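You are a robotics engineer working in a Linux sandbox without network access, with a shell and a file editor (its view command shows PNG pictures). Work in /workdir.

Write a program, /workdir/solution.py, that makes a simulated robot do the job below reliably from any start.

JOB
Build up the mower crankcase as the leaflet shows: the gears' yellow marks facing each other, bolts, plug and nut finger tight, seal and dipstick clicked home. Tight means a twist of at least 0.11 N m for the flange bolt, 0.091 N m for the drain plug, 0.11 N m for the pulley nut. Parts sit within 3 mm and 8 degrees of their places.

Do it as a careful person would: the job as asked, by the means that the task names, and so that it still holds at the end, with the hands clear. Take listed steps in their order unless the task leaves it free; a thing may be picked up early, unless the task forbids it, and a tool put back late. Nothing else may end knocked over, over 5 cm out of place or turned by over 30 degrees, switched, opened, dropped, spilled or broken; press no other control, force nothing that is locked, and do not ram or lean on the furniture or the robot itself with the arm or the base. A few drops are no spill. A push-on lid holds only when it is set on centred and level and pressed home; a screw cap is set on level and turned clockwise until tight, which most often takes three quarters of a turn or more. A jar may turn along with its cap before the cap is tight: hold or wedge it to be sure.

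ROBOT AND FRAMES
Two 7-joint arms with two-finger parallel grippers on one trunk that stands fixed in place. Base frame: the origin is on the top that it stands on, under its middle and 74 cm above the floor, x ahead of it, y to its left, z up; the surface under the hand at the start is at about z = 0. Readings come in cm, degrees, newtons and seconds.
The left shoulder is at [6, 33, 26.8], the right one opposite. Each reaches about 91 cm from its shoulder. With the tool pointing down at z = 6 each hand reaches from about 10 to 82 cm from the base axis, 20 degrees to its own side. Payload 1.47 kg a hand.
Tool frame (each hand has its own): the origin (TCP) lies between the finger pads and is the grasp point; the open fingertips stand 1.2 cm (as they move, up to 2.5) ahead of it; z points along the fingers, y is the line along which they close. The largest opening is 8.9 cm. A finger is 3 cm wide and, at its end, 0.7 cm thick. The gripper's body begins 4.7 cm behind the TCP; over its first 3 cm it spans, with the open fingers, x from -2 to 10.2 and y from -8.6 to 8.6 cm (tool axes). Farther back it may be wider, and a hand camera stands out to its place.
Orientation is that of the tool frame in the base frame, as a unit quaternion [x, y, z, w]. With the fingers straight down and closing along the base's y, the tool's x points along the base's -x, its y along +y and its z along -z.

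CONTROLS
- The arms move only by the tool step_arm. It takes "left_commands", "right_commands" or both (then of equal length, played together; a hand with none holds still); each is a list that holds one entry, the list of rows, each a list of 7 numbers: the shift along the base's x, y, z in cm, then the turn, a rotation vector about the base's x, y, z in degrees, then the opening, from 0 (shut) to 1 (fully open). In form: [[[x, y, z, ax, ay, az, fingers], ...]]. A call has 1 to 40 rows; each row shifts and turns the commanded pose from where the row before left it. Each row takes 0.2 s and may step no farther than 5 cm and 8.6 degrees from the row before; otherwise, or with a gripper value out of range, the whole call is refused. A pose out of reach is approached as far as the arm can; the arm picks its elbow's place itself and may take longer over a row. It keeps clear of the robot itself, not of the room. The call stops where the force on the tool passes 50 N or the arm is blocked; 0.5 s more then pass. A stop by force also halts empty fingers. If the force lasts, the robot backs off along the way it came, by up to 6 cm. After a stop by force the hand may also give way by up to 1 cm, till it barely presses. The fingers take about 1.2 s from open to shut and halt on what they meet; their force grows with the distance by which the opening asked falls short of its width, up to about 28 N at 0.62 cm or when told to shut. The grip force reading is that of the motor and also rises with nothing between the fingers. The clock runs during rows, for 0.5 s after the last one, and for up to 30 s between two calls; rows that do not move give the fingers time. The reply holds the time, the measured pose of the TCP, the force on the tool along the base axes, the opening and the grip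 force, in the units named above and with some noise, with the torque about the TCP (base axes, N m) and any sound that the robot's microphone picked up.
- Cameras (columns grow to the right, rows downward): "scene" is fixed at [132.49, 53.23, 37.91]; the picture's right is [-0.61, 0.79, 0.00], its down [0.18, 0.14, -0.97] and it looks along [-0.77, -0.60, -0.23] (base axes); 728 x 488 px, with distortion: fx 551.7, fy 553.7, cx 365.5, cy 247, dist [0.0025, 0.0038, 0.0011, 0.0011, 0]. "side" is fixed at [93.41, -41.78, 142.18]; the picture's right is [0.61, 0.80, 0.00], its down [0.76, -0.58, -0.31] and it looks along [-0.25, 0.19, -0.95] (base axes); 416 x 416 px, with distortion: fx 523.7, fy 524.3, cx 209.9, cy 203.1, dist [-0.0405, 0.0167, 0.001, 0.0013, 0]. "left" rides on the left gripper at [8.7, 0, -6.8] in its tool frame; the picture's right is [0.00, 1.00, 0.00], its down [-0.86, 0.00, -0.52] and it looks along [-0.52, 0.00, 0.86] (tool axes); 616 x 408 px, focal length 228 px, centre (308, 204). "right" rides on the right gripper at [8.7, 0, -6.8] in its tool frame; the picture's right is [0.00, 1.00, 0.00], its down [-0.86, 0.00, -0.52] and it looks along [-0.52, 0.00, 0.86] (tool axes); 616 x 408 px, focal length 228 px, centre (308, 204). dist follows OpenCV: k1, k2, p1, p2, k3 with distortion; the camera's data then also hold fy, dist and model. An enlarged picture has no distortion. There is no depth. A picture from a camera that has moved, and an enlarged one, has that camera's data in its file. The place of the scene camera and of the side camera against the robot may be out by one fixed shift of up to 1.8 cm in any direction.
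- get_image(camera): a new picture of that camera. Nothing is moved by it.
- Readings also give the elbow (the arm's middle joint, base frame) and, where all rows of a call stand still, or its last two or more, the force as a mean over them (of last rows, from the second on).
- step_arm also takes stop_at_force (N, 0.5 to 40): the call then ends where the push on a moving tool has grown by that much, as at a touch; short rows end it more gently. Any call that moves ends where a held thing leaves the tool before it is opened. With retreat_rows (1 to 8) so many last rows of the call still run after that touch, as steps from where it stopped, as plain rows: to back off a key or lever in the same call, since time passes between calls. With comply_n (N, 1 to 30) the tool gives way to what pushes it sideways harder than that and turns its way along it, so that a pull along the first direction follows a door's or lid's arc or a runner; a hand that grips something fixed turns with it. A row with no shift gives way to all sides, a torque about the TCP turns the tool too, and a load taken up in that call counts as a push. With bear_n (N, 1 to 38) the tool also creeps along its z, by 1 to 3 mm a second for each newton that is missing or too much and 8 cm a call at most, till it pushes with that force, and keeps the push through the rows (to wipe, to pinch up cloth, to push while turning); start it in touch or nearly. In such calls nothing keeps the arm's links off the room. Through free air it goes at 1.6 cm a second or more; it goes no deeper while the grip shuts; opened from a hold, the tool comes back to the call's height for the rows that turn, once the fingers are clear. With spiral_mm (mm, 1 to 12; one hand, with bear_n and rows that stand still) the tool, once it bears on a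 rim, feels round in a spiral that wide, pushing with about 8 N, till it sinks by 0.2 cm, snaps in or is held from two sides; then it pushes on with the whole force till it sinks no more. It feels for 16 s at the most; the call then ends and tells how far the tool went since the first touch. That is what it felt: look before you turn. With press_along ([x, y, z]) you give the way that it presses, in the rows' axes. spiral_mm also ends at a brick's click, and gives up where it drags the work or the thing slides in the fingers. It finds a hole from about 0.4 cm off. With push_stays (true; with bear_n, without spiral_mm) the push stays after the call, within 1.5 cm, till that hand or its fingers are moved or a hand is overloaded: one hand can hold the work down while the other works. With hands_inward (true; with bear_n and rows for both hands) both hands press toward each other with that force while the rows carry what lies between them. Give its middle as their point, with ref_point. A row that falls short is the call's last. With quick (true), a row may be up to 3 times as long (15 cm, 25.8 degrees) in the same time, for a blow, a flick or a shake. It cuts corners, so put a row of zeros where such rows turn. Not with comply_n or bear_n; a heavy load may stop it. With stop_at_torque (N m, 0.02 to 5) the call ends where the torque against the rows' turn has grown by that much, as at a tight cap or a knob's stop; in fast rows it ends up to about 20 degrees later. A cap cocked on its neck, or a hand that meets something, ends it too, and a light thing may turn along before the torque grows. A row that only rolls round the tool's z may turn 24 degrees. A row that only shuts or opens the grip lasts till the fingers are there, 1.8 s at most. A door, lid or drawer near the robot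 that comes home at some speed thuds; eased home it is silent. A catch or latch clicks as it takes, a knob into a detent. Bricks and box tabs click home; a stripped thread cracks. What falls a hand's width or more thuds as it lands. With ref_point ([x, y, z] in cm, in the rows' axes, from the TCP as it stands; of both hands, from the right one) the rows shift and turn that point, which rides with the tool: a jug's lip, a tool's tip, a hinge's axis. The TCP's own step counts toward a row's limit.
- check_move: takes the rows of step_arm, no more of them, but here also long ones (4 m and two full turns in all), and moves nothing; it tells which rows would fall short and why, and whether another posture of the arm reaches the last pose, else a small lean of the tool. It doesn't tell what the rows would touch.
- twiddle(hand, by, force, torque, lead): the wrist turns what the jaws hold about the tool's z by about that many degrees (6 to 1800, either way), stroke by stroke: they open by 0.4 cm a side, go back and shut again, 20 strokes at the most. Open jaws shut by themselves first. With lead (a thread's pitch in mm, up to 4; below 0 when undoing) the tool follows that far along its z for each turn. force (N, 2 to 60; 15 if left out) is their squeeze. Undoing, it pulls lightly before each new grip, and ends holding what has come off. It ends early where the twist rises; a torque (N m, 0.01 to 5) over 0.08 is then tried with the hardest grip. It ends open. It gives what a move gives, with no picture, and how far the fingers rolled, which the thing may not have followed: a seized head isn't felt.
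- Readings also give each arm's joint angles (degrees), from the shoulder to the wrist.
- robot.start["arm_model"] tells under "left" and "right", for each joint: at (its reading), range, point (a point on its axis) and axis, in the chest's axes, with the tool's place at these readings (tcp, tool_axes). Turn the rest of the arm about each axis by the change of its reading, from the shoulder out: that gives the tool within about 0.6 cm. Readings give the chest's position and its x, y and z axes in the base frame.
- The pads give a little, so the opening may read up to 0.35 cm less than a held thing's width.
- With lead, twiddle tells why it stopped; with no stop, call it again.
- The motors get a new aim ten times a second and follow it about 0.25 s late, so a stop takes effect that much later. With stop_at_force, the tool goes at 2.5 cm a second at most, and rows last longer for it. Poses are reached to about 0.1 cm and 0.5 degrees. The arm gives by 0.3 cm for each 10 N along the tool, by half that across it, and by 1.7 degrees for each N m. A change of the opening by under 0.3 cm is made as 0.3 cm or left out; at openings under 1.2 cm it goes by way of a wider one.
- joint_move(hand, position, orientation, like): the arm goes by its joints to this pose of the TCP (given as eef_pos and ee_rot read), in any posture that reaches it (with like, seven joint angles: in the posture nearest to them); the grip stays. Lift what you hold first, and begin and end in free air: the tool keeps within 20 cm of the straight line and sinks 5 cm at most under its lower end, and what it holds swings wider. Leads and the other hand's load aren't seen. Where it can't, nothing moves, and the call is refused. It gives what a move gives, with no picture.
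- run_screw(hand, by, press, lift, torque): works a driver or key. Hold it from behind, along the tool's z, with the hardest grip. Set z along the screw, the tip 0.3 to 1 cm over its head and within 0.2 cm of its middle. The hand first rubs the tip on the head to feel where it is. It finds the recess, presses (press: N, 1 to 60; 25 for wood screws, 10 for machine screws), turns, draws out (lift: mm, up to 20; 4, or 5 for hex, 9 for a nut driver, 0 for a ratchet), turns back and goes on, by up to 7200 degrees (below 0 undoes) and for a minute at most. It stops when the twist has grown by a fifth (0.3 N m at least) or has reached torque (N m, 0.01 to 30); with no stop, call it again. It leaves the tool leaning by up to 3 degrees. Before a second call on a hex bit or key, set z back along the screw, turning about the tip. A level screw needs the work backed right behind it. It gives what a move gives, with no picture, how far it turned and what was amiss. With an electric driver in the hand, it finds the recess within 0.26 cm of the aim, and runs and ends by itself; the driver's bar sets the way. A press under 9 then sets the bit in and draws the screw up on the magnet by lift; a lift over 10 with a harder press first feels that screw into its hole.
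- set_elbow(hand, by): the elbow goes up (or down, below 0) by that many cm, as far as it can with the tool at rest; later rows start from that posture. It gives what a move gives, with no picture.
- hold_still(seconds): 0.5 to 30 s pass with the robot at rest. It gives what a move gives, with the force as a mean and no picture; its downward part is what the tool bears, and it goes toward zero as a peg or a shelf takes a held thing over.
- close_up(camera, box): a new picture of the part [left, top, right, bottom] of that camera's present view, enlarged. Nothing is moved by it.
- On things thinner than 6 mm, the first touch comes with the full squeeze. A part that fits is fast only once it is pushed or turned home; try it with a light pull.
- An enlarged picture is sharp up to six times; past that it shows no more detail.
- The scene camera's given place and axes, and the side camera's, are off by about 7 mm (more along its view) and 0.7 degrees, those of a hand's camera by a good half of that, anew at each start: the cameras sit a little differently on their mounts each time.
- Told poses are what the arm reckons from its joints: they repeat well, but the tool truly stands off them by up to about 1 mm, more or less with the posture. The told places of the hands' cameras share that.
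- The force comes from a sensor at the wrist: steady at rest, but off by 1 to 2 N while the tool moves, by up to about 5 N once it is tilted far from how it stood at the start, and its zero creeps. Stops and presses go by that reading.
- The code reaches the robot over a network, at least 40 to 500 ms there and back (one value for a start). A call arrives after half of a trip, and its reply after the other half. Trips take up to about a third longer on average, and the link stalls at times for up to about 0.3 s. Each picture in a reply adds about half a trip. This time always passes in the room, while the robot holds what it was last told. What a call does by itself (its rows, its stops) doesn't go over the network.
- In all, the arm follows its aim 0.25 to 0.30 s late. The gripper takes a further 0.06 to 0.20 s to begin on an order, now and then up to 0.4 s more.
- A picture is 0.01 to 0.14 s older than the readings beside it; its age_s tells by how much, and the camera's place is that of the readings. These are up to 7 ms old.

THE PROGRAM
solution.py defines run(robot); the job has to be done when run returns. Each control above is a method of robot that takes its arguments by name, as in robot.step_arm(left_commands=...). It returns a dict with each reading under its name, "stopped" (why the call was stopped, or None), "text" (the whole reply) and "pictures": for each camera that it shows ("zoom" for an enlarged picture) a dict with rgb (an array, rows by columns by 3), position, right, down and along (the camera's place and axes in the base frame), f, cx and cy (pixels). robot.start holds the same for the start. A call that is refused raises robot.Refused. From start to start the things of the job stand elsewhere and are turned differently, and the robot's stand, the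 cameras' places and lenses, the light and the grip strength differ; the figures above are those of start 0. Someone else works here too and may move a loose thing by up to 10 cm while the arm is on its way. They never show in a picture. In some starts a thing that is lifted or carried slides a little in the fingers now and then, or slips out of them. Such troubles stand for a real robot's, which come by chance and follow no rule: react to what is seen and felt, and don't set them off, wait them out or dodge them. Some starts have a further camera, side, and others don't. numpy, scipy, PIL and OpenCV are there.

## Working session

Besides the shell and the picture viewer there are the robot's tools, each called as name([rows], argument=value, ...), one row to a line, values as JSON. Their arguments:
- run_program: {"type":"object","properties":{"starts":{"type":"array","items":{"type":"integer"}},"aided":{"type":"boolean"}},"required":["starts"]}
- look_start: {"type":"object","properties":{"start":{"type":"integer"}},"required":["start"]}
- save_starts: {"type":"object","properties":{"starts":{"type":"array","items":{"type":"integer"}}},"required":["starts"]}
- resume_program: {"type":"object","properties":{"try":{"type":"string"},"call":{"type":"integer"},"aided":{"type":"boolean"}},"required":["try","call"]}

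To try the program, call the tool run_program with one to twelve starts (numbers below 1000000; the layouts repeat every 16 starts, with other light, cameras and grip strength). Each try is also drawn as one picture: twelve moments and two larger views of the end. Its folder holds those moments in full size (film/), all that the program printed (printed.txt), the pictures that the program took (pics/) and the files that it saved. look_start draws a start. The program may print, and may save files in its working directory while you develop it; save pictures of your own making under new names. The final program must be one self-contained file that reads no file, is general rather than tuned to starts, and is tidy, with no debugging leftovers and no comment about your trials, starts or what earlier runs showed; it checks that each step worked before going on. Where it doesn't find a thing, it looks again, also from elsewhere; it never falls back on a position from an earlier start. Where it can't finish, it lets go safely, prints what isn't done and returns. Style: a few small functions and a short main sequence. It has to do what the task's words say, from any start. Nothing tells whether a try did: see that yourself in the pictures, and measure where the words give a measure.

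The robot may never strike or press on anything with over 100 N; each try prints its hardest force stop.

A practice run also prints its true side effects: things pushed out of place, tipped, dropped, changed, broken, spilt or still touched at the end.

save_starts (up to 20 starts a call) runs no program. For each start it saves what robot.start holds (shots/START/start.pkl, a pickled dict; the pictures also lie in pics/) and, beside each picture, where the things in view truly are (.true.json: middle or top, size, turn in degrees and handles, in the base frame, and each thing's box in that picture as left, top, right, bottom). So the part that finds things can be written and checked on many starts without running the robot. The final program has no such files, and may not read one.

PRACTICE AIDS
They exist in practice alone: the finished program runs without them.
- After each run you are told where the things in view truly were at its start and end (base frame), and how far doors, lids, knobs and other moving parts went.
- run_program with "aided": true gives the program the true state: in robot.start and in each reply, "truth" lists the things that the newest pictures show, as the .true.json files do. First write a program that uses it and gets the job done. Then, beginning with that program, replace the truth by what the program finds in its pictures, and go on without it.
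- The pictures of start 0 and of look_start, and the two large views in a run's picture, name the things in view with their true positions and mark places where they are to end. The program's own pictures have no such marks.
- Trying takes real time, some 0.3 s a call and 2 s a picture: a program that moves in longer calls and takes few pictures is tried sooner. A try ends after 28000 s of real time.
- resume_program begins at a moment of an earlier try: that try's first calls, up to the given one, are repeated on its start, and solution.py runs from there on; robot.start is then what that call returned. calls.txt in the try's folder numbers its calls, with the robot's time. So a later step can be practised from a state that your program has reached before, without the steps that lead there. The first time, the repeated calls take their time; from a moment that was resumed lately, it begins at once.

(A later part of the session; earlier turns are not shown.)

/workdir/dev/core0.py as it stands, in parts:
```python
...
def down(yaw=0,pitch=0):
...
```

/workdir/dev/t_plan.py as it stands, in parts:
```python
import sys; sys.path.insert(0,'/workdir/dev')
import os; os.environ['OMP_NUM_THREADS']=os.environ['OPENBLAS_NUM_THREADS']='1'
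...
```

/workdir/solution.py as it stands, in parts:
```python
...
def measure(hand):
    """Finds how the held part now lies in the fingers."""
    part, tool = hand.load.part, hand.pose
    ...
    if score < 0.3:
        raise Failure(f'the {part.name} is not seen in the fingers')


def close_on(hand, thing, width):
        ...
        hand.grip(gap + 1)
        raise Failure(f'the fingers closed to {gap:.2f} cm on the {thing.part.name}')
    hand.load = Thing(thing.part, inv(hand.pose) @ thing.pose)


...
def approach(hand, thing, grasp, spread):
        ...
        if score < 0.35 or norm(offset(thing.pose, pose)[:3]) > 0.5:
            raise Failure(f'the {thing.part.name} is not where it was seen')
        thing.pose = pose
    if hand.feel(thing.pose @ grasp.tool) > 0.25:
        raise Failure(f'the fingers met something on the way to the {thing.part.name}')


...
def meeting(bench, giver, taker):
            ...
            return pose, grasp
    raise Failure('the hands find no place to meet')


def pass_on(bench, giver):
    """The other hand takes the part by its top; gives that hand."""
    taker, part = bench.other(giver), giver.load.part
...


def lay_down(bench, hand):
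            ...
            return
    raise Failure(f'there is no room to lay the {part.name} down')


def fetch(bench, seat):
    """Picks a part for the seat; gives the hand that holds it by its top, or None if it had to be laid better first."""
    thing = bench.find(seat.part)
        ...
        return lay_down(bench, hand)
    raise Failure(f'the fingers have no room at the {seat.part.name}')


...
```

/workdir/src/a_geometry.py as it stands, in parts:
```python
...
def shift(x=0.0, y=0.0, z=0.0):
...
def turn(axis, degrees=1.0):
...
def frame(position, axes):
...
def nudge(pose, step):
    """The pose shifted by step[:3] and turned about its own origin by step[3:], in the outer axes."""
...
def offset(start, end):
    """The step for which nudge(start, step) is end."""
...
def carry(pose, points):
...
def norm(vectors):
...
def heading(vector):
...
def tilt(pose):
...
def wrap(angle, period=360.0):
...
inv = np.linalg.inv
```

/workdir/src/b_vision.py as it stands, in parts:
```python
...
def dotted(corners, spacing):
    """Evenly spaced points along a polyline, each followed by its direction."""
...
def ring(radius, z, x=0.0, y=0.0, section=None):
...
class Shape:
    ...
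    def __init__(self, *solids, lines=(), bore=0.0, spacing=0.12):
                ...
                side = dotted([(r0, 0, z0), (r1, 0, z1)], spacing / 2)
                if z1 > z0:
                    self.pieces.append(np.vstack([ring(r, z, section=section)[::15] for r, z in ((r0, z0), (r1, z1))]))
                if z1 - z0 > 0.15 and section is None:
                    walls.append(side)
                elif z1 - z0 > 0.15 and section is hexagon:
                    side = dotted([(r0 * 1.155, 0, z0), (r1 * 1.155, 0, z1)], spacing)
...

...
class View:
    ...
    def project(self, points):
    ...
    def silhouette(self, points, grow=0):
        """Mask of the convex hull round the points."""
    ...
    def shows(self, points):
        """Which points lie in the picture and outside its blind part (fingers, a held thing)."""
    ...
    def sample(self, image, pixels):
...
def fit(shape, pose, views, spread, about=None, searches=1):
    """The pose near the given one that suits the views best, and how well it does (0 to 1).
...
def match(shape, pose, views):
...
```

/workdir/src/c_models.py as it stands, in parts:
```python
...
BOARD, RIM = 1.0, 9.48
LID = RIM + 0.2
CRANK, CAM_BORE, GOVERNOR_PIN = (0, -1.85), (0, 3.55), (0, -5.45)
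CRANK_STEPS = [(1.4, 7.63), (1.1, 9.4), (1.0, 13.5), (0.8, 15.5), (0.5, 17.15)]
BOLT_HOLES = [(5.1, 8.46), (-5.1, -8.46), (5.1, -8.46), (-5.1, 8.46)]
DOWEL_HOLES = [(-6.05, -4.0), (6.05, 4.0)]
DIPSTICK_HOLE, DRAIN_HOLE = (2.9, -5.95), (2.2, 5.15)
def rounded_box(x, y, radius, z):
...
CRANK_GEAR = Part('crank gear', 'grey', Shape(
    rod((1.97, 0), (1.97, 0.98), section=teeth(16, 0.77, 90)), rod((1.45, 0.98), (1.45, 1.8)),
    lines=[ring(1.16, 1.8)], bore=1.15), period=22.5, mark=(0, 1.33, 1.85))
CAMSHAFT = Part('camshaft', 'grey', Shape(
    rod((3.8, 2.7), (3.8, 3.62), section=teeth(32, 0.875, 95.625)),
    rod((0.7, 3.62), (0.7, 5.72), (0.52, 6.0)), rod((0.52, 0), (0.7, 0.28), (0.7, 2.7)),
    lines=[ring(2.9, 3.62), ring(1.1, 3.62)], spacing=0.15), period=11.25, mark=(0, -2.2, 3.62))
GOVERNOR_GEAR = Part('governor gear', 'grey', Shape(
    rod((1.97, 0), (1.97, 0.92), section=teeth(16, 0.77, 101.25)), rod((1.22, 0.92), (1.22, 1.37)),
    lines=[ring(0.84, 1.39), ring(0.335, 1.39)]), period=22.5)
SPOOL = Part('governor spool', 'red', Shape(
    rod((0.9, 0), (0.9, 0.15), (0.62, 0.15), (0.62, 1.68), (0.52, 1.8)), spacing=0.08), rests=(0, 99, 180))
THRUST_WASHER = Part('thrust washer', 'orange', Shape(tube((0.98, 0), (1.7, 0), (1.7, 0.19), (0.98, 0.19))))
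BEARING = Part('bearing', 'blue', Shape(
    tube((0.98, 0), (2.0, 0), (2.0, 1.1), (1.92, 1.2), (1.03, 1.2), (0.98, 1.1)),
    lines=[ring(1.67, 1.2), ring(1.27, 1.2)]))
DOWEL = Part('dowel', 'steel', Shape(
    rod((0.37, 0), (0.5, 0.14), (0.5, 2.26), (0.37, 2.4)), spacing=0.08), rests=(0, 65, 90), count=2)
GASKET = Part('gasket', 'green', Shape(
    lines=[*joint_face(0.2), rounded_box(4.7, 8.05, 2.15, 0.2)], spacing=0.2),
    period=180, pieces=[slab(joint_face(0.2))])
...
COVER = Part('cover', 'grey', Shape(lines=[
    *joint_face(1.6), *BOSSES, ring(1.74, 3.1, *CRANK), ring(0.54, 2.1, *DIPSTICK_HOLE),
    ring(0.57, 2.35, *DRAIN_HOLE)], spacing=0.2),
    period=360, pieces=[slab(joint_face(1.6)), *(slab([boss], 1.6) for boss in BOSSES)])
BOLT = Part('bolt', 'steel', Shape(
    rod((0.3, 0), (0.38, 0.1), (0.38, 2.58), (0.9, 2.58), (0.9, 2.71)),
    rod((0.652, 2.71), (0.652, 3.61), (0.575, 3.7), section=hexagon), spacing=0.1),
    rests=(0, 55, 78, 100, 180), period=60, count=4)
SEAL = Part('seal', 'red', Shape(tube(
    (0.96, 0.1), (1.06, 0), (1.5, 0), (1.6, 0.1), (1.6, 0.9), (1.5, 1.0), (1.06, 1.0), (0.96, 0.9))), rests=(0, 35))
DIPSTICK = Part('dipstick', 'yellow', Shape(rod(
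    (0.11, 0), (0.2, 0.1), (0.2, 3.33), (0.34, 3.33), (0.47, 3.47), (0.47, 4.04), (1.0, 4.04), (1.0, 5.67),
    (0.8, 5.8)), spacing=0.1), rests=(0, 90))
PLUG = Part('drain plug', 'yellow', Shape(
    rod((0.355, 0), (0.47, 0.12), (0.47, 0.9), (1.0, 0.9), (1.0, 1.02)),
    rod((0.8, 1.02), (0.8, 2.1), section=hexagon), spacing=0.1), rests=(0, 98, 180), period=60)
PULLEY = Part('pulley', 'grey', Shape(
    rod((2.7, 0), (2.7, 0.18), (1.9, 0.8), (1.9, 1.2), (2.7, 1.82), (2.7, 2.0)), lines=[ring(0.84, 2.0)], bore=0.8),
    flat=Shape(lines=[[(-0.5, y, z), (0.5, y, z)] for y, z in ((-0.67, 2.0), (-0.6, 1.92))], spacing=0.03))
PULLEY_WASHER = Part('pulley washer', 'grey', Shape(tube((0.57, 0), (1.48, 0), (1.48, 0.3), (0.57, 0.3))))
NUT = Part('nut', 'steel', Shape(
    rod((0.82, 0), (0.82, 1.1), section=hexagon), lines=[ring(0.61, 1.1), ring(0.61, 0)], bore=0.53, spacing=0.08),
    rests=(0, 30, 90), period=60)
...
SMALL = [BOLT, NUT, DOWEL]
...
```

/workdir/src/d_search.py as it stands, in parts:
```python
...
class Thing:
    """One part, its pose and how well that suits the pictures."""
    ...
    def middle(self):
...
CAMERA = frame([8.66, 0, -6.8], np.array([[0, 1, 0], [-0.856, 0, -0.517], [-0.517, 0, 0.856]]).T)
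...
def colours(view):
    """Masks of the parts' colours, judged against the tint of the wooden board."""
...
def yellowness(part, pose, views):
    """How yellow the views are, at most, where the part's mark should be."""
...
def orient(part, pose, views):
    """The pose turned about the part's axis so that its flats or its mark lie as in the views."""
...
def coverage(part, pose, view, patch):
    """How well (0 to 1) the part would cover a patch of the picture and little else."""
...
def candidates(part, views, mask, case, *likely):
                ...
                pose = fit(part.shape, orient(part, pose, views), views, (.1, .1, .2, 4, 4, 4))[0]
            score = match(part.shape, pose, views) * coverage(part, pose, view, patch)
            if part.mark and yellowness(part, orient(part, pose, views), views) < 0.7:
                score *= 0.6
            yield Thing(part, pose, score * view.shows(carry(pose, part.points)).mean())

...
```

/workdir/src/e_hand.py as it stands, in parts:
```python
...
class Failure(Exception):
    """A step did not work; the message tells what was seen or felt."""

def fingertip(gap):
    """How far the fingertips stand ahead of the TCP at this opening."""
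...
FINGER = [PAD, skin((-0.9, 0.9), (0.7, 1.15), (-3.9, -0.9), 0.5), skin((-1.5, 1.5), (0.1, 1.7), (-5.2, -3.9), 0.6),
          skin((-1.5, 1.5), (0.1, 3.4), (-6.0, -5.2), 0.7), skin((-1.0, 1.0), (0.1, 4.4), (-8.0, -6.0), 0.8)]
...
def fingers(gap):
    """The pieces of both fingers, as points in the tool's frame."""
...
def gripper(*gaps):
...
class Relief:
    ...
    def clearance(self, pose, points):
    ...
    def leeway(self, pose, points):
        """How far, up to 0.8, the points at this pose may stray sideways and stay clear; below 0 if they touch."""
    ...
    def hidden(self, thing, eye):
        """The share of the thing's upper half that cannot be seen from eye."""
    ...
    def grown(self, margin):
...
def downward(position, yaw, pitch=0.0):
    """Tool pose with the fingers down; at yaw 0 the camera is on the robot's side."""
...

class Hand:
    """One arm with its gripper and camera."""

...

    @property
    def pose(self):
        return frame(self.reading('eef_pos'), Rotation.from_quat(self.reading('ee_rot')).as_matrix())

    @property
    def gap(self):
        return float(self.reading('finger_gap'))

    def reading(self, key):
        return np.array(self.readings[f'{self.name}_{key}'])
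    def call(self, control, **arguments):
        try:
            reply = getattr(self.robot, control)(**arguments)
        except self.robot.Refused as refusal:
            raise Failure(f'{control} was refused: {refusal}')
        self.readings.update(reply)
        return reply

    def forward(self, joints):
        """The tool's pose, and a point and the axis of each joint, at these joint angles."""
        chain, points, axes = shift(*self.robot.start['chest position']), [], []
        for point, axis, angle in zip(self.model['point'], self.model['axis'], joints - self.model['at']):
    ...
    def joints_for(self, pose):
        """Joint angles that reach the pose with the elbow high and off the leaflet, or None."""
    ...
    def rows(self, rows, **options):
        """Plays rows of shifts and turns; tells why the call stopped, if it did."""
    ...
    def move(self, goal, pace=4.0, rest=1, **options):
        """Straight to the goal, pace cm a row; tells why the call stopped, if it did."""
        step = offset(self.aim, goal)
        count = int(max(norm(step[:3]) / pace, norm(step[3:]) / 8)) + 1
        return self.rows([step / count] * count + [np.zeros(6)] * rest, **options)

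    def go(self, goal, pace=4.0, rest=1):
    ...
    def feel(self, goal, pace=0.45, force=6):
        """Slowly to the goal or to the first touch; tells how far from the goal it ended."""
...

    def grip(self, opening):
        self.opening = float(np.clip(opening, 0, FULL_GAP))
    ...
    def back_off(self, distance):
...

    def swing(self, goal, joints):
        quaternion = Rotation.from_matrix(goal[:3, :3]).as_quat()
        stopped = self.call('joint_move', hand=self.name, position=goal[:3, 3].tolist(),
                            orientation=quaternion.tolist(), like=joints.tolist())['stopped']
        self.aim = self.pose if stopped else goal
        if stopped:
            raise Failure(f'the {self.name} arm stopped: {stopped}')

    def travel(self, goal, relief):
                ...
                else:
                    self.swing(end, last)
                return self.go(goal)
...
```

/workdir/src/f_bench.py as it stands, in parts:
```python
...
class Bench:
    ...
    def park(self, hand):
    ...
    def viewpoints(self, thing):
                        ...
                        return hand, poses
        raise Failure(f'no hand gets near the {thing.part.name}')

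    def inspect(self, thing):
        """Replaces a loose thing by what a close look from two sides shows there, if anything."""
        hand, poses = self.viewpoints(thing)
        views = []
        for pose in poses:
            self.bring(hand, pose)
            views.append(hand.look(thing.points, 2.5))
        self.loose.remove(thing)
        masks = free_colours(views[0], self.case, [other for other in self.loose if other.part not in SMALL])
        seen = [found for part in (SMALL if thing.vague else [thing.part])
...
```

View /tmp/m.png

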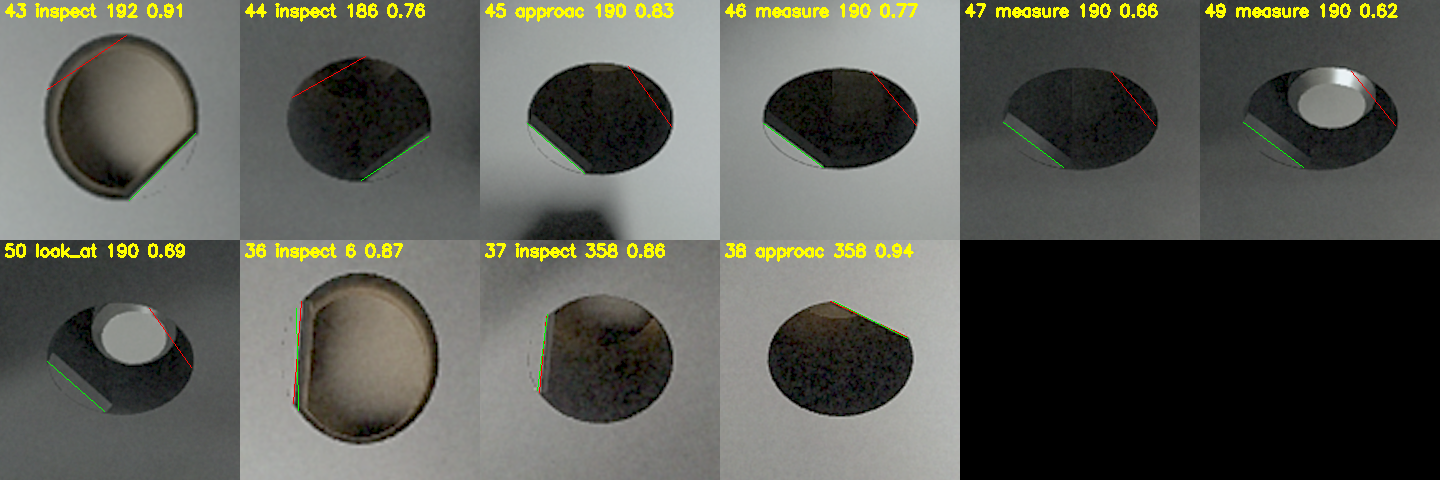

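```bash
cd /workdir && cp -r src /tmp/src_ctx4 && python3 - <<'E'
import re
def sub(f, a, b, n=1):
    s=open(f).read(); assert a in s, (f,a); open(f,'w').write(s.replace(a,b,n))
# denser surface points
sub('src/b_vision.py', """                if z1 > z0:
                    self.pieces.append(np.vstack([ring(r, z, section=section)[::15] for r, z in ((r0, z0), (r1, z1))]))
""", """                if z1 > z0:
                    ends = [ring(r, z, section=section if section is hexagon else None)[::30]
                            for r, z in ((r0, z0), (r1, z1))]
                    self.pieces.append(np.vstack(np.linspace(*ends, int((z1 - z0) / 0.4) + 2)))
""")
sub('src/d_search.py', """            score = match(part.shape, pose, views) * coverage(part, pose, view, patch)
            if part.mark and yellowness(part, orient(part, pose, views), views) < 0.7:
""", """            pose = orient(part, pose, views) if part.mark or part.flat else pose
            score = match(part.shape, pose, views) * coverage(part, pose, view, patch)
            if part.mark and yellowness(part, pose, views) < 0.7:
""")
sub('src/c_models.py', "spacing=0.15), period=11.25, mark=(0, -2.2, 3.62))", "spacing=0.15), rests=(0, 41), period=11.25, mark=(0, -2.2, 3.62))")
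sub('src/e_hand.py', """        self.readings.update(reply)
        return reply
""", """        self.readings.update(reply)
        if self.load and 'left the tool' in (reply['stopped'] or ''):
            name, self.load, self.aim = self.load.part.name, None, self.pose
            raise Failure(f'the {name} slipped out of the fingers')
        return reply
""")
sub('src/e_hand.py', """    def swing(self, goal, joints):
        quaternion = Rotation.from_matrix(goal[:3, :3]).as_quat()
        stopped = self.call('joint_move', hand=self.name, position=goal[:3, 3].tolist(),
                            orientation=quaternion.tolist(), like=joints.tolist())['stopped']
        self.aim = self.pose if stopped else goal
        if stopped:
""", """    def swing(self, path, joints):
        \"\"\"To the path's end by the joints or, where that is refused, along the path.\"\"\"
        quaternion = Rotation.from_matrix(path[-1][:3, :3]).as_quat()
        try:
            stopped = self.call('joint_move', hand=self.name, position=path[-1][:3, 3].tolist(),
                                orientation=quaternion.tolist(), like=joints.tolist())['stopped']
            self.aim = self.pose if stopped else path[-1]
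        except self.robot.Refused:
            stopped = self.rows([row for leg in zip([self.aim] + path, path) for row in strides(*leg, 4.0)])
        if stopped:
""")
sub('src/e_hand.py', """        try:
            reply = getattr(self.robot, control)(**arguments)
        except self.robot.Refused as refusal:
            raise Failure(f'{control} was refused: {refusal}')
""", """        reply = getattr(self.robot, control)(**arguments)
""")
sub('src/e_hand.py', """        step = offset(self.aim, goal)
        count = int(max(norm(step[:3]) / pace, norm(step[3:]) / 8)) + 1
        return self.rows([step / count] * count + [np.zeros(6)] * rest, **options)
""", """        return self.rows(strides(self.aim, goal, pace) + [np.zeros(6)] * rest, **options)
""")
sub('src/e_hand.py', """class Hand:
""", """def strides(start, goal, pace):
    \"\"\"Equal rows, of pace cm at most, that lead from one pose to the other.\"\"\"
    step = offset(start, goal)
    count = int(max(norm(step[:3]) / pace, norm(step[3:]) / 8)) + 1
    return [step / count] * count


class Hand:
""")
sub('src/e_hand.py', "self.swing(end, last)", "self.swing(path[1:-1] + [end], last)")
sub('src/e_hand.py', """    def grip(self, opening):""", """    def sink(self, distance, force=6):
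        \"\"\"Straight down by this far, or until it pushes with this force.\"\"\"
        self.feel(shift(z=-distance) @ self.pose, 0.2, force)

    def rise(self, distance, pace=1.5):
        self.go(shift(z=distance) @ self.aim, pace, rest=0)

    def grip(self, opening):""")
sub('src/e_hand.py', """    def reading(self, key):""", """    @property
    def held(self):
        \"\"\"The pose of the held part.\"\"\"
        return self.pose @ self.load.pose

    def reading(self, key):""")
# bench
sub('src/f_bench.py', """        hand, poses = self.viewpoints(thing)
        views = []
        for pose in poses:
            self.bring(hand, pose)
            views.append(hand.look(thing.points, 2.5))
        self.loose.remove(thing)
""", """        try:
            hand, views = self.regard(thing, 2.5)
        except OutOfSight:
            return None
        finally:
            self.loose.remove(thing)
""")
sub('src/f_bench.py', """        raise Failure(f'no hand gets near the {thing.part.name}')
""", """        raise OutOfSight(f'no hand gets near the {thing.part.name}')

    def regard(self, thing, margin):
        \"\"\"Two close views of the thing, and the hand that took them.\"\"\"
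        hand, poses = self.viewpoints(thing)
        views = []
        for pose in poses:
            self.bring(hand, pose)
            views.append(hand.look(thing.points, margin))
        return hand, views
""")
sub('src/e_hand.py', """def fingertip(gap):""", """class OutOfSight(Failure):
    \"\"\"No camera can be brought to see a place.\"\"\"


def fingertip(gap):""")
E
cat > src/g_grasps.py <<'E'


# ---------------------------------------------------------------- grasps

class Grasp:
    """Where the tool stands in a part's frame, the width that it closes on, and how poor a hold that is."""

    def __init__(self, tool, width, cost=0.0):
        self.tool, self.width, self.cost = tool, width, cost


ROUND, FLATS = range(0, 360, 15), range(0, 360, 60)
# From above: the width, the lowest and the highest place for the fingertips, and the tool's yaws.
HANDLES = {
    CRANK_GEAR: (2.9, 1.1, 1.3, ROUND), CAMSHAFT: (1.4, 4.2, 4.8, ROUND), SPOOL: (1.24, 0.5, 1.0, ROUND),
    GOVERNOR_GEAR: (3.9, 0.25, 0.5, np.arange(0, 360, 22.5)), THRUST_WASHER: (3.4, -0.3, 0.08, ROUND),
    BEARING: (4.0, 0.6, 0.75, ROUND), DOWEL: (1.0, 1.5, 1.8, ROUND), COVER: (4.4, 2.0, 2.3, (0, 180)),
    BOLT: (1.3, 2.9, 3.05, FLATS), SEAL: (3.2, 0.4, 0.55, ROUND), DIPSTICK: (2.0, 4.5, 5.0, ROUND),
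    PLUG: (1.6, 1.25, 1.5, FLATS), PULLEY: (5.4, 0.15, 1.3, ROUND), PULLEY_WASHER: (2.96, -0.2, 0.08, ROUND),
    NUT: (1.64, 0.3, 0.55, FLATS)}
# By the lower end, which leaves the top to the other hand: the width and how far up the pads may come.
STEMS = {BOLT: (0.76, 2.45), DOWEL: (1.0, 1.2), DIPSTICK: (0.4, 3.25), PLUG: (0.94, 0.78), SPOOL: (1.8, 0.7)}


def top_grasps(part):
    width, lowest, highest, yaws = HANDLES[part]
    for yaw, share in itertools.product(yaws, (0, 0.5, 1)):
        tips = lowest + share * (highest - lowest)
        yield Grasp(downward((*(CRANK if part is COVER else (0, 0)), tips + fingertip(width)), yaw), width, 0.6 * share)


def stem_grasps(thing):
    """Grasps by the lower end of a part that lies on its side, with its top away from the camera, or on its head."""
    width, station = STEMS[thing.part]
    for flip in [np.eye(4)] + [thing.part.flip] * (thing.part is DOWEL):
        pose = thing.pose @ flip
        lean = tilt(pose)
        for yaw in ROUND if lean > 150 else ():
            yield Grasp(flip @ turn(Z, yaw) @ shift(z=station - fingertip(width)), width)
        for angle, depth in itertools.product({max(lean, 72), 72, 81, 90, 100, 110}, (0.8, 0.6, 0.45, 0.3, 0.2)):
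            margin = 1.55 + thing.part.radius * abs(np.tan(np.radians(angle - 90)))
            if abs(angle - lean) < 35 and angle < 115:
                tool = downward((0, 0, station), heading(-pose[2, :2]), -angle)
                yield Grasp(flip @ tool @ shift(margin, 0, depth - fingertip(width)), width,
                            0.01 * abs(angle - 90) + 0.005 * abs(angle - lean) + 0.25 / depth)


def loose_grasps(thing):
    """Any grasps from above on two spots that face each other, good enough to lay a part elsewhere."""
    along, points = heading(thing.pose[:3, 2]), thing.points
    for yaw, slide, depth in itertools.product(ROUND, np.arange(-2.5, 2.6, 0.5), (0.55, 0.8, 1.1, 1.4, 1.8)):
        tool = downward((*thing.middle[:2], points[:, 2].max() - depth), along + yaw) @ shift(slide)
        local = carry(inv(tool), points)
        held = local[(np.abs(local[:, 0]) < 1.55) & (local[:, 2] < 0)]
        if len(held) < 10:
            continue
        one, other = (held[side * held[:, 1] > (side * held[:, 1]).max() - 0.04].mean(0) for side in (1, -1))
        (x, y, z), (dx, width, dz) = (one + other) / 2, one - other
        if np.hypot(dx, dz) < 0.15 * width < 1.1 and abs(x) < 1.3 and z < -0.2:
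            cost = 0.006 * abs(wrap(yaw, 180)) + 0.2 * abs(x) - 0.2 / z + 0.1 * width
            yield Grasp(inv(thing.pose) @ tool @ shift(0, y, -fingertip(width)), width, cost)


def strain(hand, pose):
    """How awkward it is for the arm to stand here and a little higher; infinite if it cannot."""
    joints = hand.joints_for(pose)
    if joints is None or hand.joints_for(shift(z=5) @ pose) is None:
        return np.inf
    return 0.02 * max(joints[1] - 45, 0) + 0.002 * abs(joints[6]) + 0.02 * max(abs(joints[6]) - 150, 0)


def pick_options(bench, thing, grasps, hands):
    """The grasps that have room round the thing, each with a hand and an opening, the best first."""
    relief, options = bench.relief(thing), []
    for grasp in grasps:
        pose = thing.pose @ grasp.tool
        for spare in (1.4, 0.9, 0.5):
            room = relief.leeway(pose, gripper(grasp.width + spare, grasp.width)) if tilt(pose) > 130 else -1
            if room >= 0:
                options.append((grasp.cost + 0.12 / (min(room, spare / 2) + 0.04), grasp, grasp.width + spare))
    best = {}
    for cost, grasp, opening in sorted(options, key=lambda option: option[0]):
        best.setdefault(grasp, (cost, opening))
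    options = [(cost + strain(hand, thing.pose @ grasp.tool), hand, grasp, opening)
               for grasp, (cost, opening) in itertools.islice(best.items(), 80) for hand in hands]
    return sorted((option for option in options if option[0] < np.inf), key=lambda option: option[0])


def placing(bench, hand, seat, grasp):
    """The best way for this hand to seat a part held so: its cost, the part's pose, and how far it has to drop."""
    relief, points, options = bench.relief().grown(0.1), gripper(grasp.width + 0.6, grasp.width), []
    for pose in seat.poses(hand.case):
        tool = pose @ grasp.tool
        drop = max(0.1 - relief.clearance(tool, points), 0)
        if drop < seat.drop:
            room = relief.leeway(shift(z=drop) @ tool, points)
            options.append((drop + 0.1 / (room + 0.1) + strain(hand, shift(z=drop) @ tool), pose, drop))
    return min(options, key=lambda option: option[0], default=(np.inf, None, 0))
E
cat > src/h_handling.py <<'E'


# ---------------------------------------------------------------- picking, passing on, laying down

def measure(hand):
    """Finds how the held part now lies in the fingers."""
    part, tool = hand.load.part, hand.pose
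    view = hand.look(carry(tool, hand.load.points), 0.9)
    pose, pads = hand.held, tool @ shift(z=fingertip(hand.gap) - 0.4)
    if part.period == 60:
        pose = orient(part, fit(part.shape, pose, [view], (.1, .05, .15, 1, 3, 3), pads)[0], [view])
    near = fit(part.shape, pose, [view], (.08, .05, .15, 1.5, 3, 3), pads)
    far = fit(part.shape, pose, [view], (.25, .1, .5, 4, 10, 6), pads, searches=2)
    pose, score = far if far[1] > near[1] + 0.04 else near
    if score < 0.3:
        raise Failure(f'the {part.name} is not seen in the fingers')
    hand.load = Thing(part, inv(tool) @ (orient(part, pose, [view]) if part.flat else pose), score)


def close_on(hand, thing, width):
    """Shuts the fingers; the rubber seal is only pinched, so that it stays round."""
    hand.grip(width - 0.4 if thing.part is SEAL else 0)
    gap = hand.gap
    if not max(0.85 * width - 0.35, 0.08) < gap < 1.17 * width + 0.3:
        hand.grip(gap + 1)
        raise Failure(f'the fingers closed to {gap:.2f} cm on the {thing.part.name}')
    hand.load = Thing(thing.part, inv(hand.pose) @ thing.pose)


def release(hand, spare=0.7):
    hand.load = None
    hand.grip(hand.gap + spare)


def confirm(hand, thing):
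    """A last look at a thing that is about to be taken; it may have been moved."""
    view = hand.look(thing.points, 1.2)
    pose, score = fit(thing.part.shape, thing.pose, [view], (.12, .12, .03, .5, .5, 1.5))
    if score < 0.35 or norm(offset(thing.pose, pose)[:3]) > 0.5:
        raise Failure(f'the {thing.part.name} is not where it was seen')
    thing.pose = pose


def reach_for(hand, thing, grasp):
    if hand.feel(thing.pose @ grasp.tool) > 0.25:
        raise Failure(f'the fingers met something on the way to the {thing.part.name}')


def approach(bench, thing, hand, grasp, opening):
    hand.grip(opening)
    bench.bring(hand, thing.pose @ grasp.tool @ shift(z=-3.5))
    if bench.relief(thing).hidden(thing, (hand.pose @ hand.camera)[:3, 3]) < 0.35:
        confirm(hand, thing)
    reach_for(hand, thing, grasp)


def pick(bench, thing, hand, grasp, opening):
    approach(bench, thing, hand, grasp, opening)
    close_on(hand, thing, grasp.width)
    bench.loose.remove(thing)
    hand.go(shift(z=4) @ hand.aim, 0.8)


def taking(giver, part, outward):
    """The best grasp by the top, the camera outward, on a part that the giver holds by its stem."""
    def cost(grasp):
        x, _, z = carry(inv(giver) @ part.pose @ grasp.tool, np.vstack(fingers(grasp.width)[::len(FINGER)])).T
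        room = max(-1.55 - x[z < 2.6].max(initial=-9), z.min() - 2.5)
        return grasp.cost + 10 * max(0.25 - room, 0) - 5 * (part.pose @ grasp.tool)[:3, 0] @ outward
    return min(top_grasps(part.part), key=cost)


def meeting(bench, giver, taker):
    """Where to pass a part held by its stem, both hands leaning alike: the giver's pose and the taker's outside."""
    relief, lean = bench.relief().grown(1), (180 - tilt(giver.load.pose)) / 2
    outward = turn(X, taker.side * -lean)[:3, 1] * taker.side
    for z, y, x in itertools.product((9, 13, 17, 22), (20 * giver.side, -20 * giver.side, -27, 27), (0, -5, 5)):
        pose = shift(*carry(bench.case, (x, y, z))) @ turn(X, -giver.side * lean) @ downward((0, 0, 0), -90 * giver.side)
        part = Thing(giver.load.part, pose @ giver.load.pose)
        stand = part.pose @ taking(pose, part, outward).tool
        if all(relief.clearance(at, gripper(3)) > 2 and strain(hand, at) < 0.7
               for hand, at in ((giver, pose), (taker, stand), (taker, stand @ shift(z=-10)))):
            return pose, outward
    raise Failure('the hands find no place to meet')


def pass_on(bench, giver):
    """The other hand takes the part by its top; gives that hand."""
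    taker, part = bench.other(giver), giver.load.part
    if giver.load.pose[0, 2] > 0.5:
        giver.load.pose = giver.load.pose @ part.flip
    measure(giver)
    pose, outward = meeting(bench, giver, taker)
    bench.bring(giver, pose)
    thing = Thing(part, giver.held)
    grasp = taking(giver.pose, thing, outward)
    taker.grip(grasp.width + 2)
    taker.travel(thing.pose @ grasp.tool @ shift(z=-10), bench.relief())
    measure(giver)
    thing.pose = taker.case @ inv(giver.case) @ giver.held
    taker.go(thing.pose @ grasp.tool @ shift(z=-3), 2)
    view, pads = taker.look(thing.points, 1.2), taker.case @ inv(giver.case) @ giver.pose
    for piece in fingers(giver.gap)[::len(FINGER)]:
        view.blind |= view.silhouette(carry(pads, piece), 2) & ~view.silhouette(thing.points[-len(thing.points) // 2:])
    for spread in ((.15, .15, .15, 1, 3, 1), (.1, .1, .1, 2, 2, 2)):
        thing.pose = fit(part.shape, orient(part, thing.pose, [view]), [view], spread, frame(thing.middle, pads[:3, :3]))[0]
    grasp = taking(pads, thing, outward)
    taker.go(thing.pose @ grasp.tool @ shift(z=-2), 1, rest=0)
    reach_for(taker, thing, grasp)
    close_on(taker, thing, grasp.width)
    release(giver, 1.8)
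    giver.back_off(9)
    taker.back_off(3)
    return taker


def lay_down(bench, hand):
    """Lays the held part where both hands reach it: upright if it can stand, else with its top towards the robot."""
    part, relief, options = hand.load.part, bench.relief().grown(1), []
    for yaw, pitch in itertools.product(range(0, 360, 30), (0, -20, 20, -35, 35, -50, 50)):
        pose = downward((0, 0, 0), yaw, pitch) @ hand.load.pose
        lies = part in STEMS and (tilt(hand.load.pose) < 160 or part in (BOLT, DIPSTICK, PLUG))
        cost = abs(pitch) + 0.2 * abs(wrap(heading(pose[:3, 2]) - 180)) if lies else min(tilt(pose), 180 - tilt(pose))
        options.append((cost + 0.1 * abs(wrap(yaw - 180)), yaw, pitch))
    spots = [carry(bench.case, (x, y * side, 0))
             for x in np.arange(-10, 11, 2.5) for y in np.arange(17, 38, 2.5) for side in (1, -1)]
    for (_, yaw, pitch), spot in itertools.product(sorted(options), sorted(spots, key=lambda at: norm(at - 47 * X))):
        pose = downward(spot, yaw, pitch)
        pose = shift(z=BOARD + 0.03 - carry(pose, hand.points())[:, 2].min()) @ pose
        thing = Thing(part, pose @ hand.load.pose)
        around = np.vstack([ring(share * (part.shape.size / 2 + 0.5), BOARD, *thing.middle[:2])[::10]
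                            for share in (0.5, 1)])
        if (relief.clearance(pose, hand.points()) > 0 and abs(relief.above(around)).max() < 0.1
                and strain(hand, pose) < 0.8):
            bench.bring(hand, shift(z=2) @ pose)
            hand.feel(shift(z=-0.2) @ pose, 0.25)
            release(hand, 1.5)
            hand.rise(5)
            thing.vague = part in SMALL
            bench.loose.append(thing)
            return
    raise Failure(f'there is no room to lay the {part.name} down')


def fetch(bench, seat):
    """Picks a part for the seat; gives the hand that holds it by its top, or None if it had to be laid better first."""
    thing = bench.find(seat.part)
    if seat.part in (DOWEL, NUT) and tilt(thing.pose) > 90:
        thing.pose = thing.pose @ seat.part.flip
    if tilt(thing.pose) < 48:
        options = pick_options(bench, thing, top_grasps(seat.part), bench.hands)[:160 // len(seat.yaws)]
        costs = [cost + placing(bench, hand, seat, grasp)[0] for cost, hand, grasp, _ in options]
        if min(costs, default=np.inf) < np.inf:
            _, hand, grasp, opening = options[np.argmin(costs)]
            pick(bench, thing, hand, grasp, opening)
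            return hand
    elif seat.part in STEMS:
        givers = [bench.other(hand) for hand in bench.hands
                  if placing(bench, hand, seat, next(top_grasps(seat.part)))[0] < np.inf]
        for _, hand, grasp, opening in pick_options(bench, thing, stem_grasps(thing), givers):
            pick(bench, thing, hand, grasp, opening)
            return pass_on(bench, hand)
    for _, hand, grasp, opening in pick_options(bench, thing, loose_grasps(thing), bench.hands):
        pick(bench, thing, hand, grasp, opening)
        return lay_down(bench, hand)
    raise Failure(f'the fingers have no room at the {seat.part.name}')
E
cat > src/i_gasket.py <<'E'


# ---------------------------------------------------------------- the gasket, which may only be held by its faces

HOOK_PITCH, HOOK_GAP = 36, 1.0


def edge_grip(end, roll, pitch=0, gap=0.2):
    """The tool, in the gasket's frame, with its lower pad at the lower edge of an end band."""
    return (turn(Z, end) @ shift(y=-8.77) @ turn(X, -90 - pitch)
            @ shift(0, -gap / 2, 0.45 - fingertip(gap)) @ turn(Z, roll))


def take_gasket(bench, seat):
    """Slides one finger under an end of the gasket that stands free, shuts on its faces and lifts it level."""
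    thing, options = bench.find(GASKET), []
    relief = bench.relief(thing)
    for hand, end, roll in itertools.product(bench.hands, (0, 180), (0, 180)):
        hooked = thing.pose @ edge_grip(end, roll, HOOK_PITCH, HOOK_GAP)
        room = relief.leeway(shift(z=0.15) @ hooked, gripper(HOOK_GAP))
        cost = min(strain(hand, shift(z=1) @ pose @ edge_grip(end, roll)) for pose in seat.poses(hand.case))
        if room >= 0.2:
            options.append((cost + strain(hand, hooked) - room - 0.2 * hooked[0, 0], hand, end, roll))
    cost, hand, end, roll = min(options, key=lambda option: option[0], default=(np.inf, None, 0, 0))
    if cost == np.inf:
        raise Failure('no finger gets under the gasket')
    inward = (thing.pose @ turn(Z, end))[:3, 1] * [1, 1, 0]
    hand.grip(HOOK_GAP)
    bench.bring(hand, shift(*3 * Z - 1.5 * inward) @ thing.pose @ edge_grip(end, roll, HOOK_PITCH, HOOK_GAP))
    confirm(hand, thing)
    hooked = thing.pose @ edge_grip(end, roll, HOOK_PITCH, HOOK_GAP)
    hand.feel(shift(*0.4 * Z - 1.2 * inward) @ hooked)
    hand.feel(shift(*-0.2 * Z - 1.2 * inward) @ hooked, 0.1, 3)
    higher = hand.pose[2, 3] + 0.07 - hooked[2, 3]
    hand.feel(shift(*higher * Z + (0.1 - 1.4 * higher) * inward) @ hooked, 0.3)
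    hand.opening = 0
    hand.rows([np.r_[-0.07 * Z, 0, 0, 0]] * 3 + [np.zeros(6)] * 2)
    hand.go(shift(z=6) @ thing.pose @ edge_grip(end, roll), 0.4)
    if hand.gap < 0.08:
        raise Failure('the fingers missed the gasket')
    hand.load = Thing(GASKET, inv(edge_grip(end, roll)))
    bench.loose.remove(thing)
    return hand


def greenness(pose, view):
    """The share of the gasket's band that looks green if it lies at this pose."""
    band = carry(pose, dotted(rounded_box(5.06, 8.41, 2.5, 0.2), 0.3)[:, :3])
    return view.sample(np.float32(colours(view)['green']), view.project(band[view.shows(band)])[None]).mean()


def watch(hand, watcher):
    """Finds how the gasket lies in the fingers with the other hand's camera."""
    tool = watcher.case @ inv(hand.case) @ hand.pose
    view = watcher.look(carry(tool, hand.load.points), 1.5)
    fits = [fit(GASKET.shape, tool @ hand.load.pose, [view], (size, .05, size, 1, 6 * size, .5), tool, 2)
            for size in (0.15, 0.4, 0.8)]
    pose, score = max(fits, key=lambda found: found[1] + greenness(found[0], view))
    if score < 0.35 or greenness(pose, view) < 0.6:
        raise Failure('the gasket is not seen in the fingers')
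    hand.load = Thing(GASKET, inv(tool) @ pose, score)


def lay_gasket(bench, hand, seat):
    """Sets the gasket on the dowels, its far end on the rim, and draws the lower finger out."""
    watcher = bench.other(hand)
    pose = min(seat.poses(hand.case), key=lambda pose: strain(hand, shift(z=1) @ pose @ inv(hand.load.pose)))
    tool = pose @ inv(hand.load.pose)
    pose = shift(z=0.47) @ nudge(pose, np.r_[0, 0, 0, 2.5 * np.cross(Z, tool[:3, 2])])
    bench.bring(hand, shift(z=seat.top + 1.5 - RIM) @ tool)
    seat.served = True
    hand.feel(shift(z=1.6) @ pose @ inv(hand.load.pose))
    watcher.travel(downward(carry(bench.case, (-7, 0, 28)), 180, 15), bench.relief())
    for height in (1.3, 0):
        watch(hand, watcher)
        hand.feel(shift(z=height) @ pose @ inv(hand.load.pose), 0.15, 4)
    release(hand, 0.35)
    hand.back_off(4)
    bench.park(watcher)
E
git -C /workdir status >/dev/null 2>&1 || true; mv src/i_building.py src/j_building.py
cat > src/j_building.py <<'E'


# ---------------------------------------------------------------- building in

class Seat:
    """Where a part belongs.

    entry: the height at which it starts to meet its mate. top: the height at which it is clear of everything.
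    free: the height down to which it goes before it has to be pressed or screwed. lead: its thread's pitch in mm.
    yaws: the turns in which it may sit. drop: how far it may slide down by itself where the hand cannot follow.
    """

    def __init__(self, part, place, z, entry, top=None, free=None, lead=0, yaws=range(0, 360, 30), drop=0.5):
        self.part, self.place, self.entry, self.top = part, np.array([*place, z]), entry, top or entry
        self.free, self.lead, self.yaws, self.drop = free or z, lead, yaws, drop
        self.served, self.fast = False, free is None

    def poses(self, case):
        return [case @ shift(*self.place) @ turn(Z, yaw) for yaw in self.yaws]


SHAFT_END = CRANK_STEPS[-1][1]
SEATS = [
    Seat(CRANK_GEAR, CRANK, 7.63, 9.4, SHAFT_END, yaws=[0], drop=2),
    Seat(CAMSHAFT, CAM_BORE, 4.95, 6.8, 7.2, yaws=[0]),
    Seat(GOVERNOR_GEAR, GOVERNOR_PIN, 7.6, 10.25, yaws=np.arange(0, 360, 22.5)),
    Seat(SPOOL, GOVERNOR_PIN, 9.0, 10.25),
    Seat(THRUST_WASHER, CRANK, 9.43, 13.5, SHAFT_END, drop=1.5),
    Seat(BEARING, CRANK, 9.63, 13.5, SHAFT_END),
    *[Seat(DOWEL, hole, 8.3, RIM) for hole in DOWEL_HOLES],
    Seat(GASKET, (0, 0), RIM, 10.7, SHAFT_END, yaws=[0, 180]),
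    Seat(COVER, (0, 0), LID, 11.0, SHAFT_END, yaws=[0]),
    *[Seat(BOLT, hole, 8.7, 11.28, free=9.5, lead=1.25) for hole in BOLT_HOLES],
    Seat(SEAL, CRANK, 12.13, 13.5, SHAFT_END, free=12.7),
    Seat(DIPSTICK, DIPSTICK_HOLE, 7.74, 11.78, free=8.4),
    Seat(PLUG, DRAIN_HOLE, 11.13, 12.03, free=11.8, lead=1.25),
    Seat(PULLEY, CRANK, 13.5, 15.5, SHAFT_END, yaws=[0]),
    Seat(PULLEY_WASHER, CRANK, 15.5, SHAFT_END),
    Seat(NUT, CRANK, 15.8, SHAFT_END, free=16.8, lead=1.5)]
TIGHT_FITS = (BEARING, DOWEL)
TWIST = 0.18


def line_up(bench, hand, seat):
    """Brings the held part to just over its mate; gives the height to which the hand can take it."""
    measure(hand)
    _, pose, drop = placing(bench, hand, seat, Grasp(inv(hand.load.pose), hand.gap + 0.2))
    if pose is None:
        raise Failure(f'the {seat.part.name} lies badly in the fingers')
    bench.bring(hand, shift(z=seat.top + 0.9 - pose[2, 3]) @ pose @ inv(hand.load.pose))
    seat.served = True
    measure(hand)
    lowest = max(seat.free, pose[2, 3] + drop)
    pose = bench.sight(hand, pose[:3, 3]) @ inv(hand.case) @ pose
    for height in sorted({seat.top + 0.25, seat.entry + 0.6, seat.entry + 0.2}, reverse=True):
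        if lowest < height < hand.held[2, 3] - 0.2:
            hand.feel(shift(z=height - pose[2, 3]) @ pose @ inv(hand.load.pose))
    return lowest


def lower(hand, seat, lowest):
    """Takes the held part down, feeling round where it stands on a rim; tells whether it got there."""
    for force in (5, 6, 20, 38) if seat.part in TIGHT_FITS else (5, 6, 12):
        beyond = 0.03 * force if lowest == seat.free else 0
        hand.sink(hand.held[2, 3] - lowest + beyond, force)
        if hand.held[2, 3] < lowest + (0.05 if seat.part in TIGHT_FITS else 0.2):
            break
        if force < 7 and not (seat.part in TIGHT_FITS and hand.held[2, 3] < seat.entry - 0.35):
            hand.rows([np.zeros(6)] * 3, bear_n=8, spiral_mm=3, press_along=[0, 0, -1])
    measure(hand)
    return hand.held[2, 3] < max(lowest + 0.25, seat.entry - 0.6 if seat.part in TIGHT_FITS else 0)


def screw_in(hand, seat):
    """Turns the part between the fingers until it is tight."""
    hand.load = None
    for _ in range(3):
        reply = hand.call('twiddle', hand=hand.name, by=1800, force=15, torque=TWIST, lead=seat.lead)
        hand.aim, hand.opening = hand.pose, hand.gap
        seat.fast = 'rose to the torque' in reply['text']
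        if seat.fast or reply['stopped']:
            break


def deliver(bench, seat):
    """Fetches the part and leaves it in its seat."""
    if seat.part is GASKET:
        return lay_gasket(bench, take_gasket(bench, seat), seat)
    hand = fetch(bench, seat) or fetch(bench, seat)
    if hand is None:
        raise Failure(f'the {seat.part.name} lies badly')
    for _ in range(3):
        if lower(hand, seat, line_up(bench, hand, seat)):
            screw_in(hand, seat) if seat.lead else release(hand)
            return hand.rise(4)
        hand.rise(seat.top + 1.5 - hand.held[2, 3], 0.5)
    raise Failure(f'the {seat.part.name} does not go in')


def examine(bench, seat):
    """The part as it is seen in its seat, or None."""
    part = seat.part
    hand, views = bench.regard(Thing(part, seat.poses(bench.case)[0]), 2)
    seen, pose = [], seat.poses(hand.case)[0]
    for height in np.arange(0, seat.entry + 0.4 - pose[2, 3], 0.4):
        guess = shift(z=height) @ pose
        found, score = fit(part.shape, orient(part, guess, views) if part.period == 60 else guess, views,
                           (.05, .05, .2, 2, 2, 3))
        seen.append(Thing(part, bench.case @ inv(hand.case) @ found, score - 0.02 * height))
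    best = max(seen, key=lambda thing: thing.score)
    if part is GASKET and greenness(hand.case @ inv(bench.case) @ best.pose, views[0]) < 0.5:
        return None
    return best if best.score > 0.35 else None


def is_home(bench, seat, thing):
    errors = [offset(pose, thing.pose) for pose in seat.poses(bench.case)]
    x, y, z, *_, yaw = min(errors, key=lambda error: abs(error[5]))
    return (seat.fast and np.hypot(x, y) < 0.25 and abs(z) < 0.15 and (len(seat.yaws) > 2 or abs(yaw) < 7)
            and np.radians(tilt(thing.pose)) * seat.part.radius < 0.15)


# For pressing with the fingertips: the opening and the places on the part's top.
PRESSES = {GOVERNOR_GEAR: (1.2, [(0, 0)]), GASKET: (1.3, DOWEL_HOLES), COVER: (3.4, [CRANK])}


def press(bench, seat, thing, force):
    """Pushes the part down with the fingertips, leaning the hand where the shaft's end would meet its palm."""
    gap, places = PRESSES.get(seat.part, (2.3 if tuple(seat.place[:2]) == CRANK else 0, [(0, 0)]))
    relief, points = bench.relief(), gripper(gap)
    for place in places:
        top = carry(bench.case, seat.place + [*place, seat.part.height])
        poses = [downward(top, yaw, pitch) @ shift(1.25 * np.sign(pitch), 0, -fingertip(gap))
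                 for yaw in range(0, 360, 30) for pitch in (0, 34)]
        options = [(strain(hand, pose) + 0.02 * (180 - tilt(pose)), hand, pose) for pose in poses
                   if relief.clearance(shift(z=0.15) @ pose, points) > 0 for hand in bench.hands]
        cost, hand, pose = min(options, key=lambda option: option[0], default=(np.inf, None, None))
        if cost == np.inf:
            raise Failure(f'there is no room to press the {seat.part.name}')
        pose, above = hand.case @ inv(bench.case) @ pose, thing.points[:, 2].max() - top[2] + 1
        hand.grip(gap)
        bench.bring(hand, shift(z=max(above, seat.top + 1 - top[2])) @ pose)
        hand.feel(shift(z=above - 0.5) @ pose)
        hand.sink(above + 0.03 * force, force)
        seat.fast = seat.fast or hand.pose[2, 3] < pose[2, 3] + 0.2
        hand.rise(max(4, seat.top + 1 - top[2]))


def tighten(bench, seat, thing):
    for _, hand, grasp, opening in pick_options(bench, thing, top_grasps(seat.part), bench.hands):
        approach(bench, Thing(seat.part, hand.case @ inv(bench.case) @ thing.pose), hand, grasp, opening)
        screw_in(hand, seat)
        return hand.rise(4)
    raise Failure(f'the fingers have no room at the {seat.part.name}')
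E
cat > src/z_main.py <<'E'


# ---------------------------------------------------------------- the job

def recover(bench):
    """After a failure: both hands draw back, and what they hold is laid down."""
    for hand in bench.hands:
        hand.aim = hand.pose
        if hand.load and hand.gap < 0.08:
            hand.load = None
        if hand.pose[2, 3] < 24:
            hand.move(hand.aim @ shift(z=-4) if tilt(hand.aim) < 150 else shift(z=4) @ hand.aim, 1.0)
    for hand in bench.hands:
        if hand.load:
            lay_down(bench, hand)


def install(bench, seat):
    """Builds one part in and goes on with it until it is seen to be home."""
    forces, trouble = itertools.chain([40 if seat.free > seat.place[2] else 15], itertools.repeat(40)), None
    for _ in range(10):
        try:
            if trouble:
                trouble = recover(bench)
            if not seat.served:
                deliver(bench, seat)
            thing = examine(bench, seat)
            if thing is None:
                seat.served = False
            elif is_home(bench, seat, thing):
                return bench.built.append(thing)
            elif seat.lead:
                tighten(bench, seat, thing)
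            else:
                press(bench, seat, thing, next(forces))
        except Failure as failure:
            trouble = failure
            print(f'{failure}; trying again')
    raise Failure(f'the {seat.part.name} could not be built in')


def run(robot):
    bench = Bench(robot)
    try:
        bench.get_bearings()
        bench.survey()
        for seat in SEATS:
            install(bench, seat)
    except Failure as failure:
        print(f'Stopped: {failure}. Not done:', ', '.join(seat.part.name for seat in SEATS[len(bench.built):]))
        recover(bench)
    for hand in bench.hands:
        bench.park(hand)
E
cat > /tmp/t.py <<'E'
import sys; sys.path.insert(0,'/workdir/dev')
from lib import *
for p in (0,34,-34):
    T=downward((0,0,0),0,p)@shift(1.25*np.sign(p),0,-fingertip(2.3)); G=carry(T,gripper(2.3)); i=G[:,2].argmin(); print(p,G[i].round(2), (T@CAMERA)[:3,3].round(1))
print(edge_grip(0,0,36,1).round(2))
E
python3 /tmp/t.py; sed -n 1,30p dev/lib.py; cat dev/t_plan.py
```

```text
0 [1.25 1.15 0.  ] [-8.7  0.   9.3]
34 [0.   1.15 0.  ] [-3.   0.  13.2]
-34 [0.   1.15 0.  ] [-11.3   0.    3.6]
[[  1.     0.     0.     0.  ]
 [  0.    -0.59   0.81 -10.12]
 [  0.    -0.81  -0.59   1.6 ]
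 [  0.     0.     0.     1.  ]]
"""dev: loads src/*.py into one namespace and adds drawing helpers"""
import glob, os, sys, pickle, json, time
from util import *
for _f in sorted(glob.glob('/workdir/src/[a-y]_*.py')):
    exec(compile(open(_f).read(), _f, 'exec'))
def told(p):
    R=np.array([p['right'],p['down'],p['along']]).T
    u,_,v=np.linalg.svd(R)
    return frame(p['position'],u@v)
def draw(view,items,scale=2,gamma=.8,box=None):
    im=cv2.resize((255*(view.rgb[...,::-1]/255.)**gamma).astype('u1'),None,fx=scale,fy=scale,interpolation=cv2.INTER_CUBIC)
    for k,(shape,pose) in enumerate(items):
        pts,px,n=view.trace(shape,pose)
        if not len(px): continue
        c=view.contrast(px[:,None],n)[:,0]
        for p,cc in zip(px,c):
            cv2.circle(im,tuple(np.int32(((p+.5)*scale-.5)*8)),8,(0,255,0) if cc>.35 else (0,0,255),-1,cv2.LINE_AA,3)
    if box is not None:
        x0,y0,x1,y1=[int(max(b,0)*scale) for b in box]; im=im[y0:y1,x0:x1]
    return im
def show(pose): return np.r_[pose[:3,3],tilt(pose),heading(pose[:3,2]),heading(pose[:3,0])].round(3)
def crisp(shape,pose,views):
    c=[]
    for v in views:
        pts,px,n=v.trace(shape,pose)
        if len(px): c.append(v.contrast(px[:,None],n)[:,0]**2)
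    return np.concatenate(c).mean() if c else 0
def refine(make,g,cases,spread,keys=None,span=.06,rounds=2,n=7,searches=0):
    """cases: list of [views,pose]; scans each dimension"""
    for it in range(rounds):
import sys; sys.path.insert(0,'/workdir/dev')
import os; os.environ['OMP_NUM_THREADS']=os.environ['OPENBLAS_NUM_THREADS']='1'
from lib import *
PARTS={p.name:p for p in KIT}
st=int(sys.argv[1]); R=records(f'009_start{st}'); b=Bench(FakeRobot(st))
K=[r for r in R if r['kind']=='view'][-1]['case']; b.case=K; b.ground=Relief(K)
for h in b.hands: h.case=K
for seat in SEATS:
    t=time.process_time(); out=[]
    for h in b.hands:
        gs=[g for g in top_grasps(seat.part)]
        if len(seat.yaws)>2: gs=gs[:3]
        res=[(placing(b,h,seat,g),g) for g in gs]; ok=[r for r in res if r[0][0]<np.inf]
        if ok:
            (c,pose,drop),g=min(ok,key=lambda r:r[0][0]+r[1].cost); T=pose@g.tool
            out.append(f'{h.name[0]} {len(ok)}/{len(res)} cost {c:.2f} drop {drop:.2f} share {g.cost/.6} yaw {heading(-T[:3,0]):.0f} j {h.joints_for(shift(z=drop)@T).round()[[0,1,6]]}')
        else: out.append(h.name+' NONE')
    print(seat.part.name,*out,f'{time.process_time()-t:.1f}s',sep=' | ')
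    b.built.append(Thing(seat.part,seat.poses(K)[0]))
```

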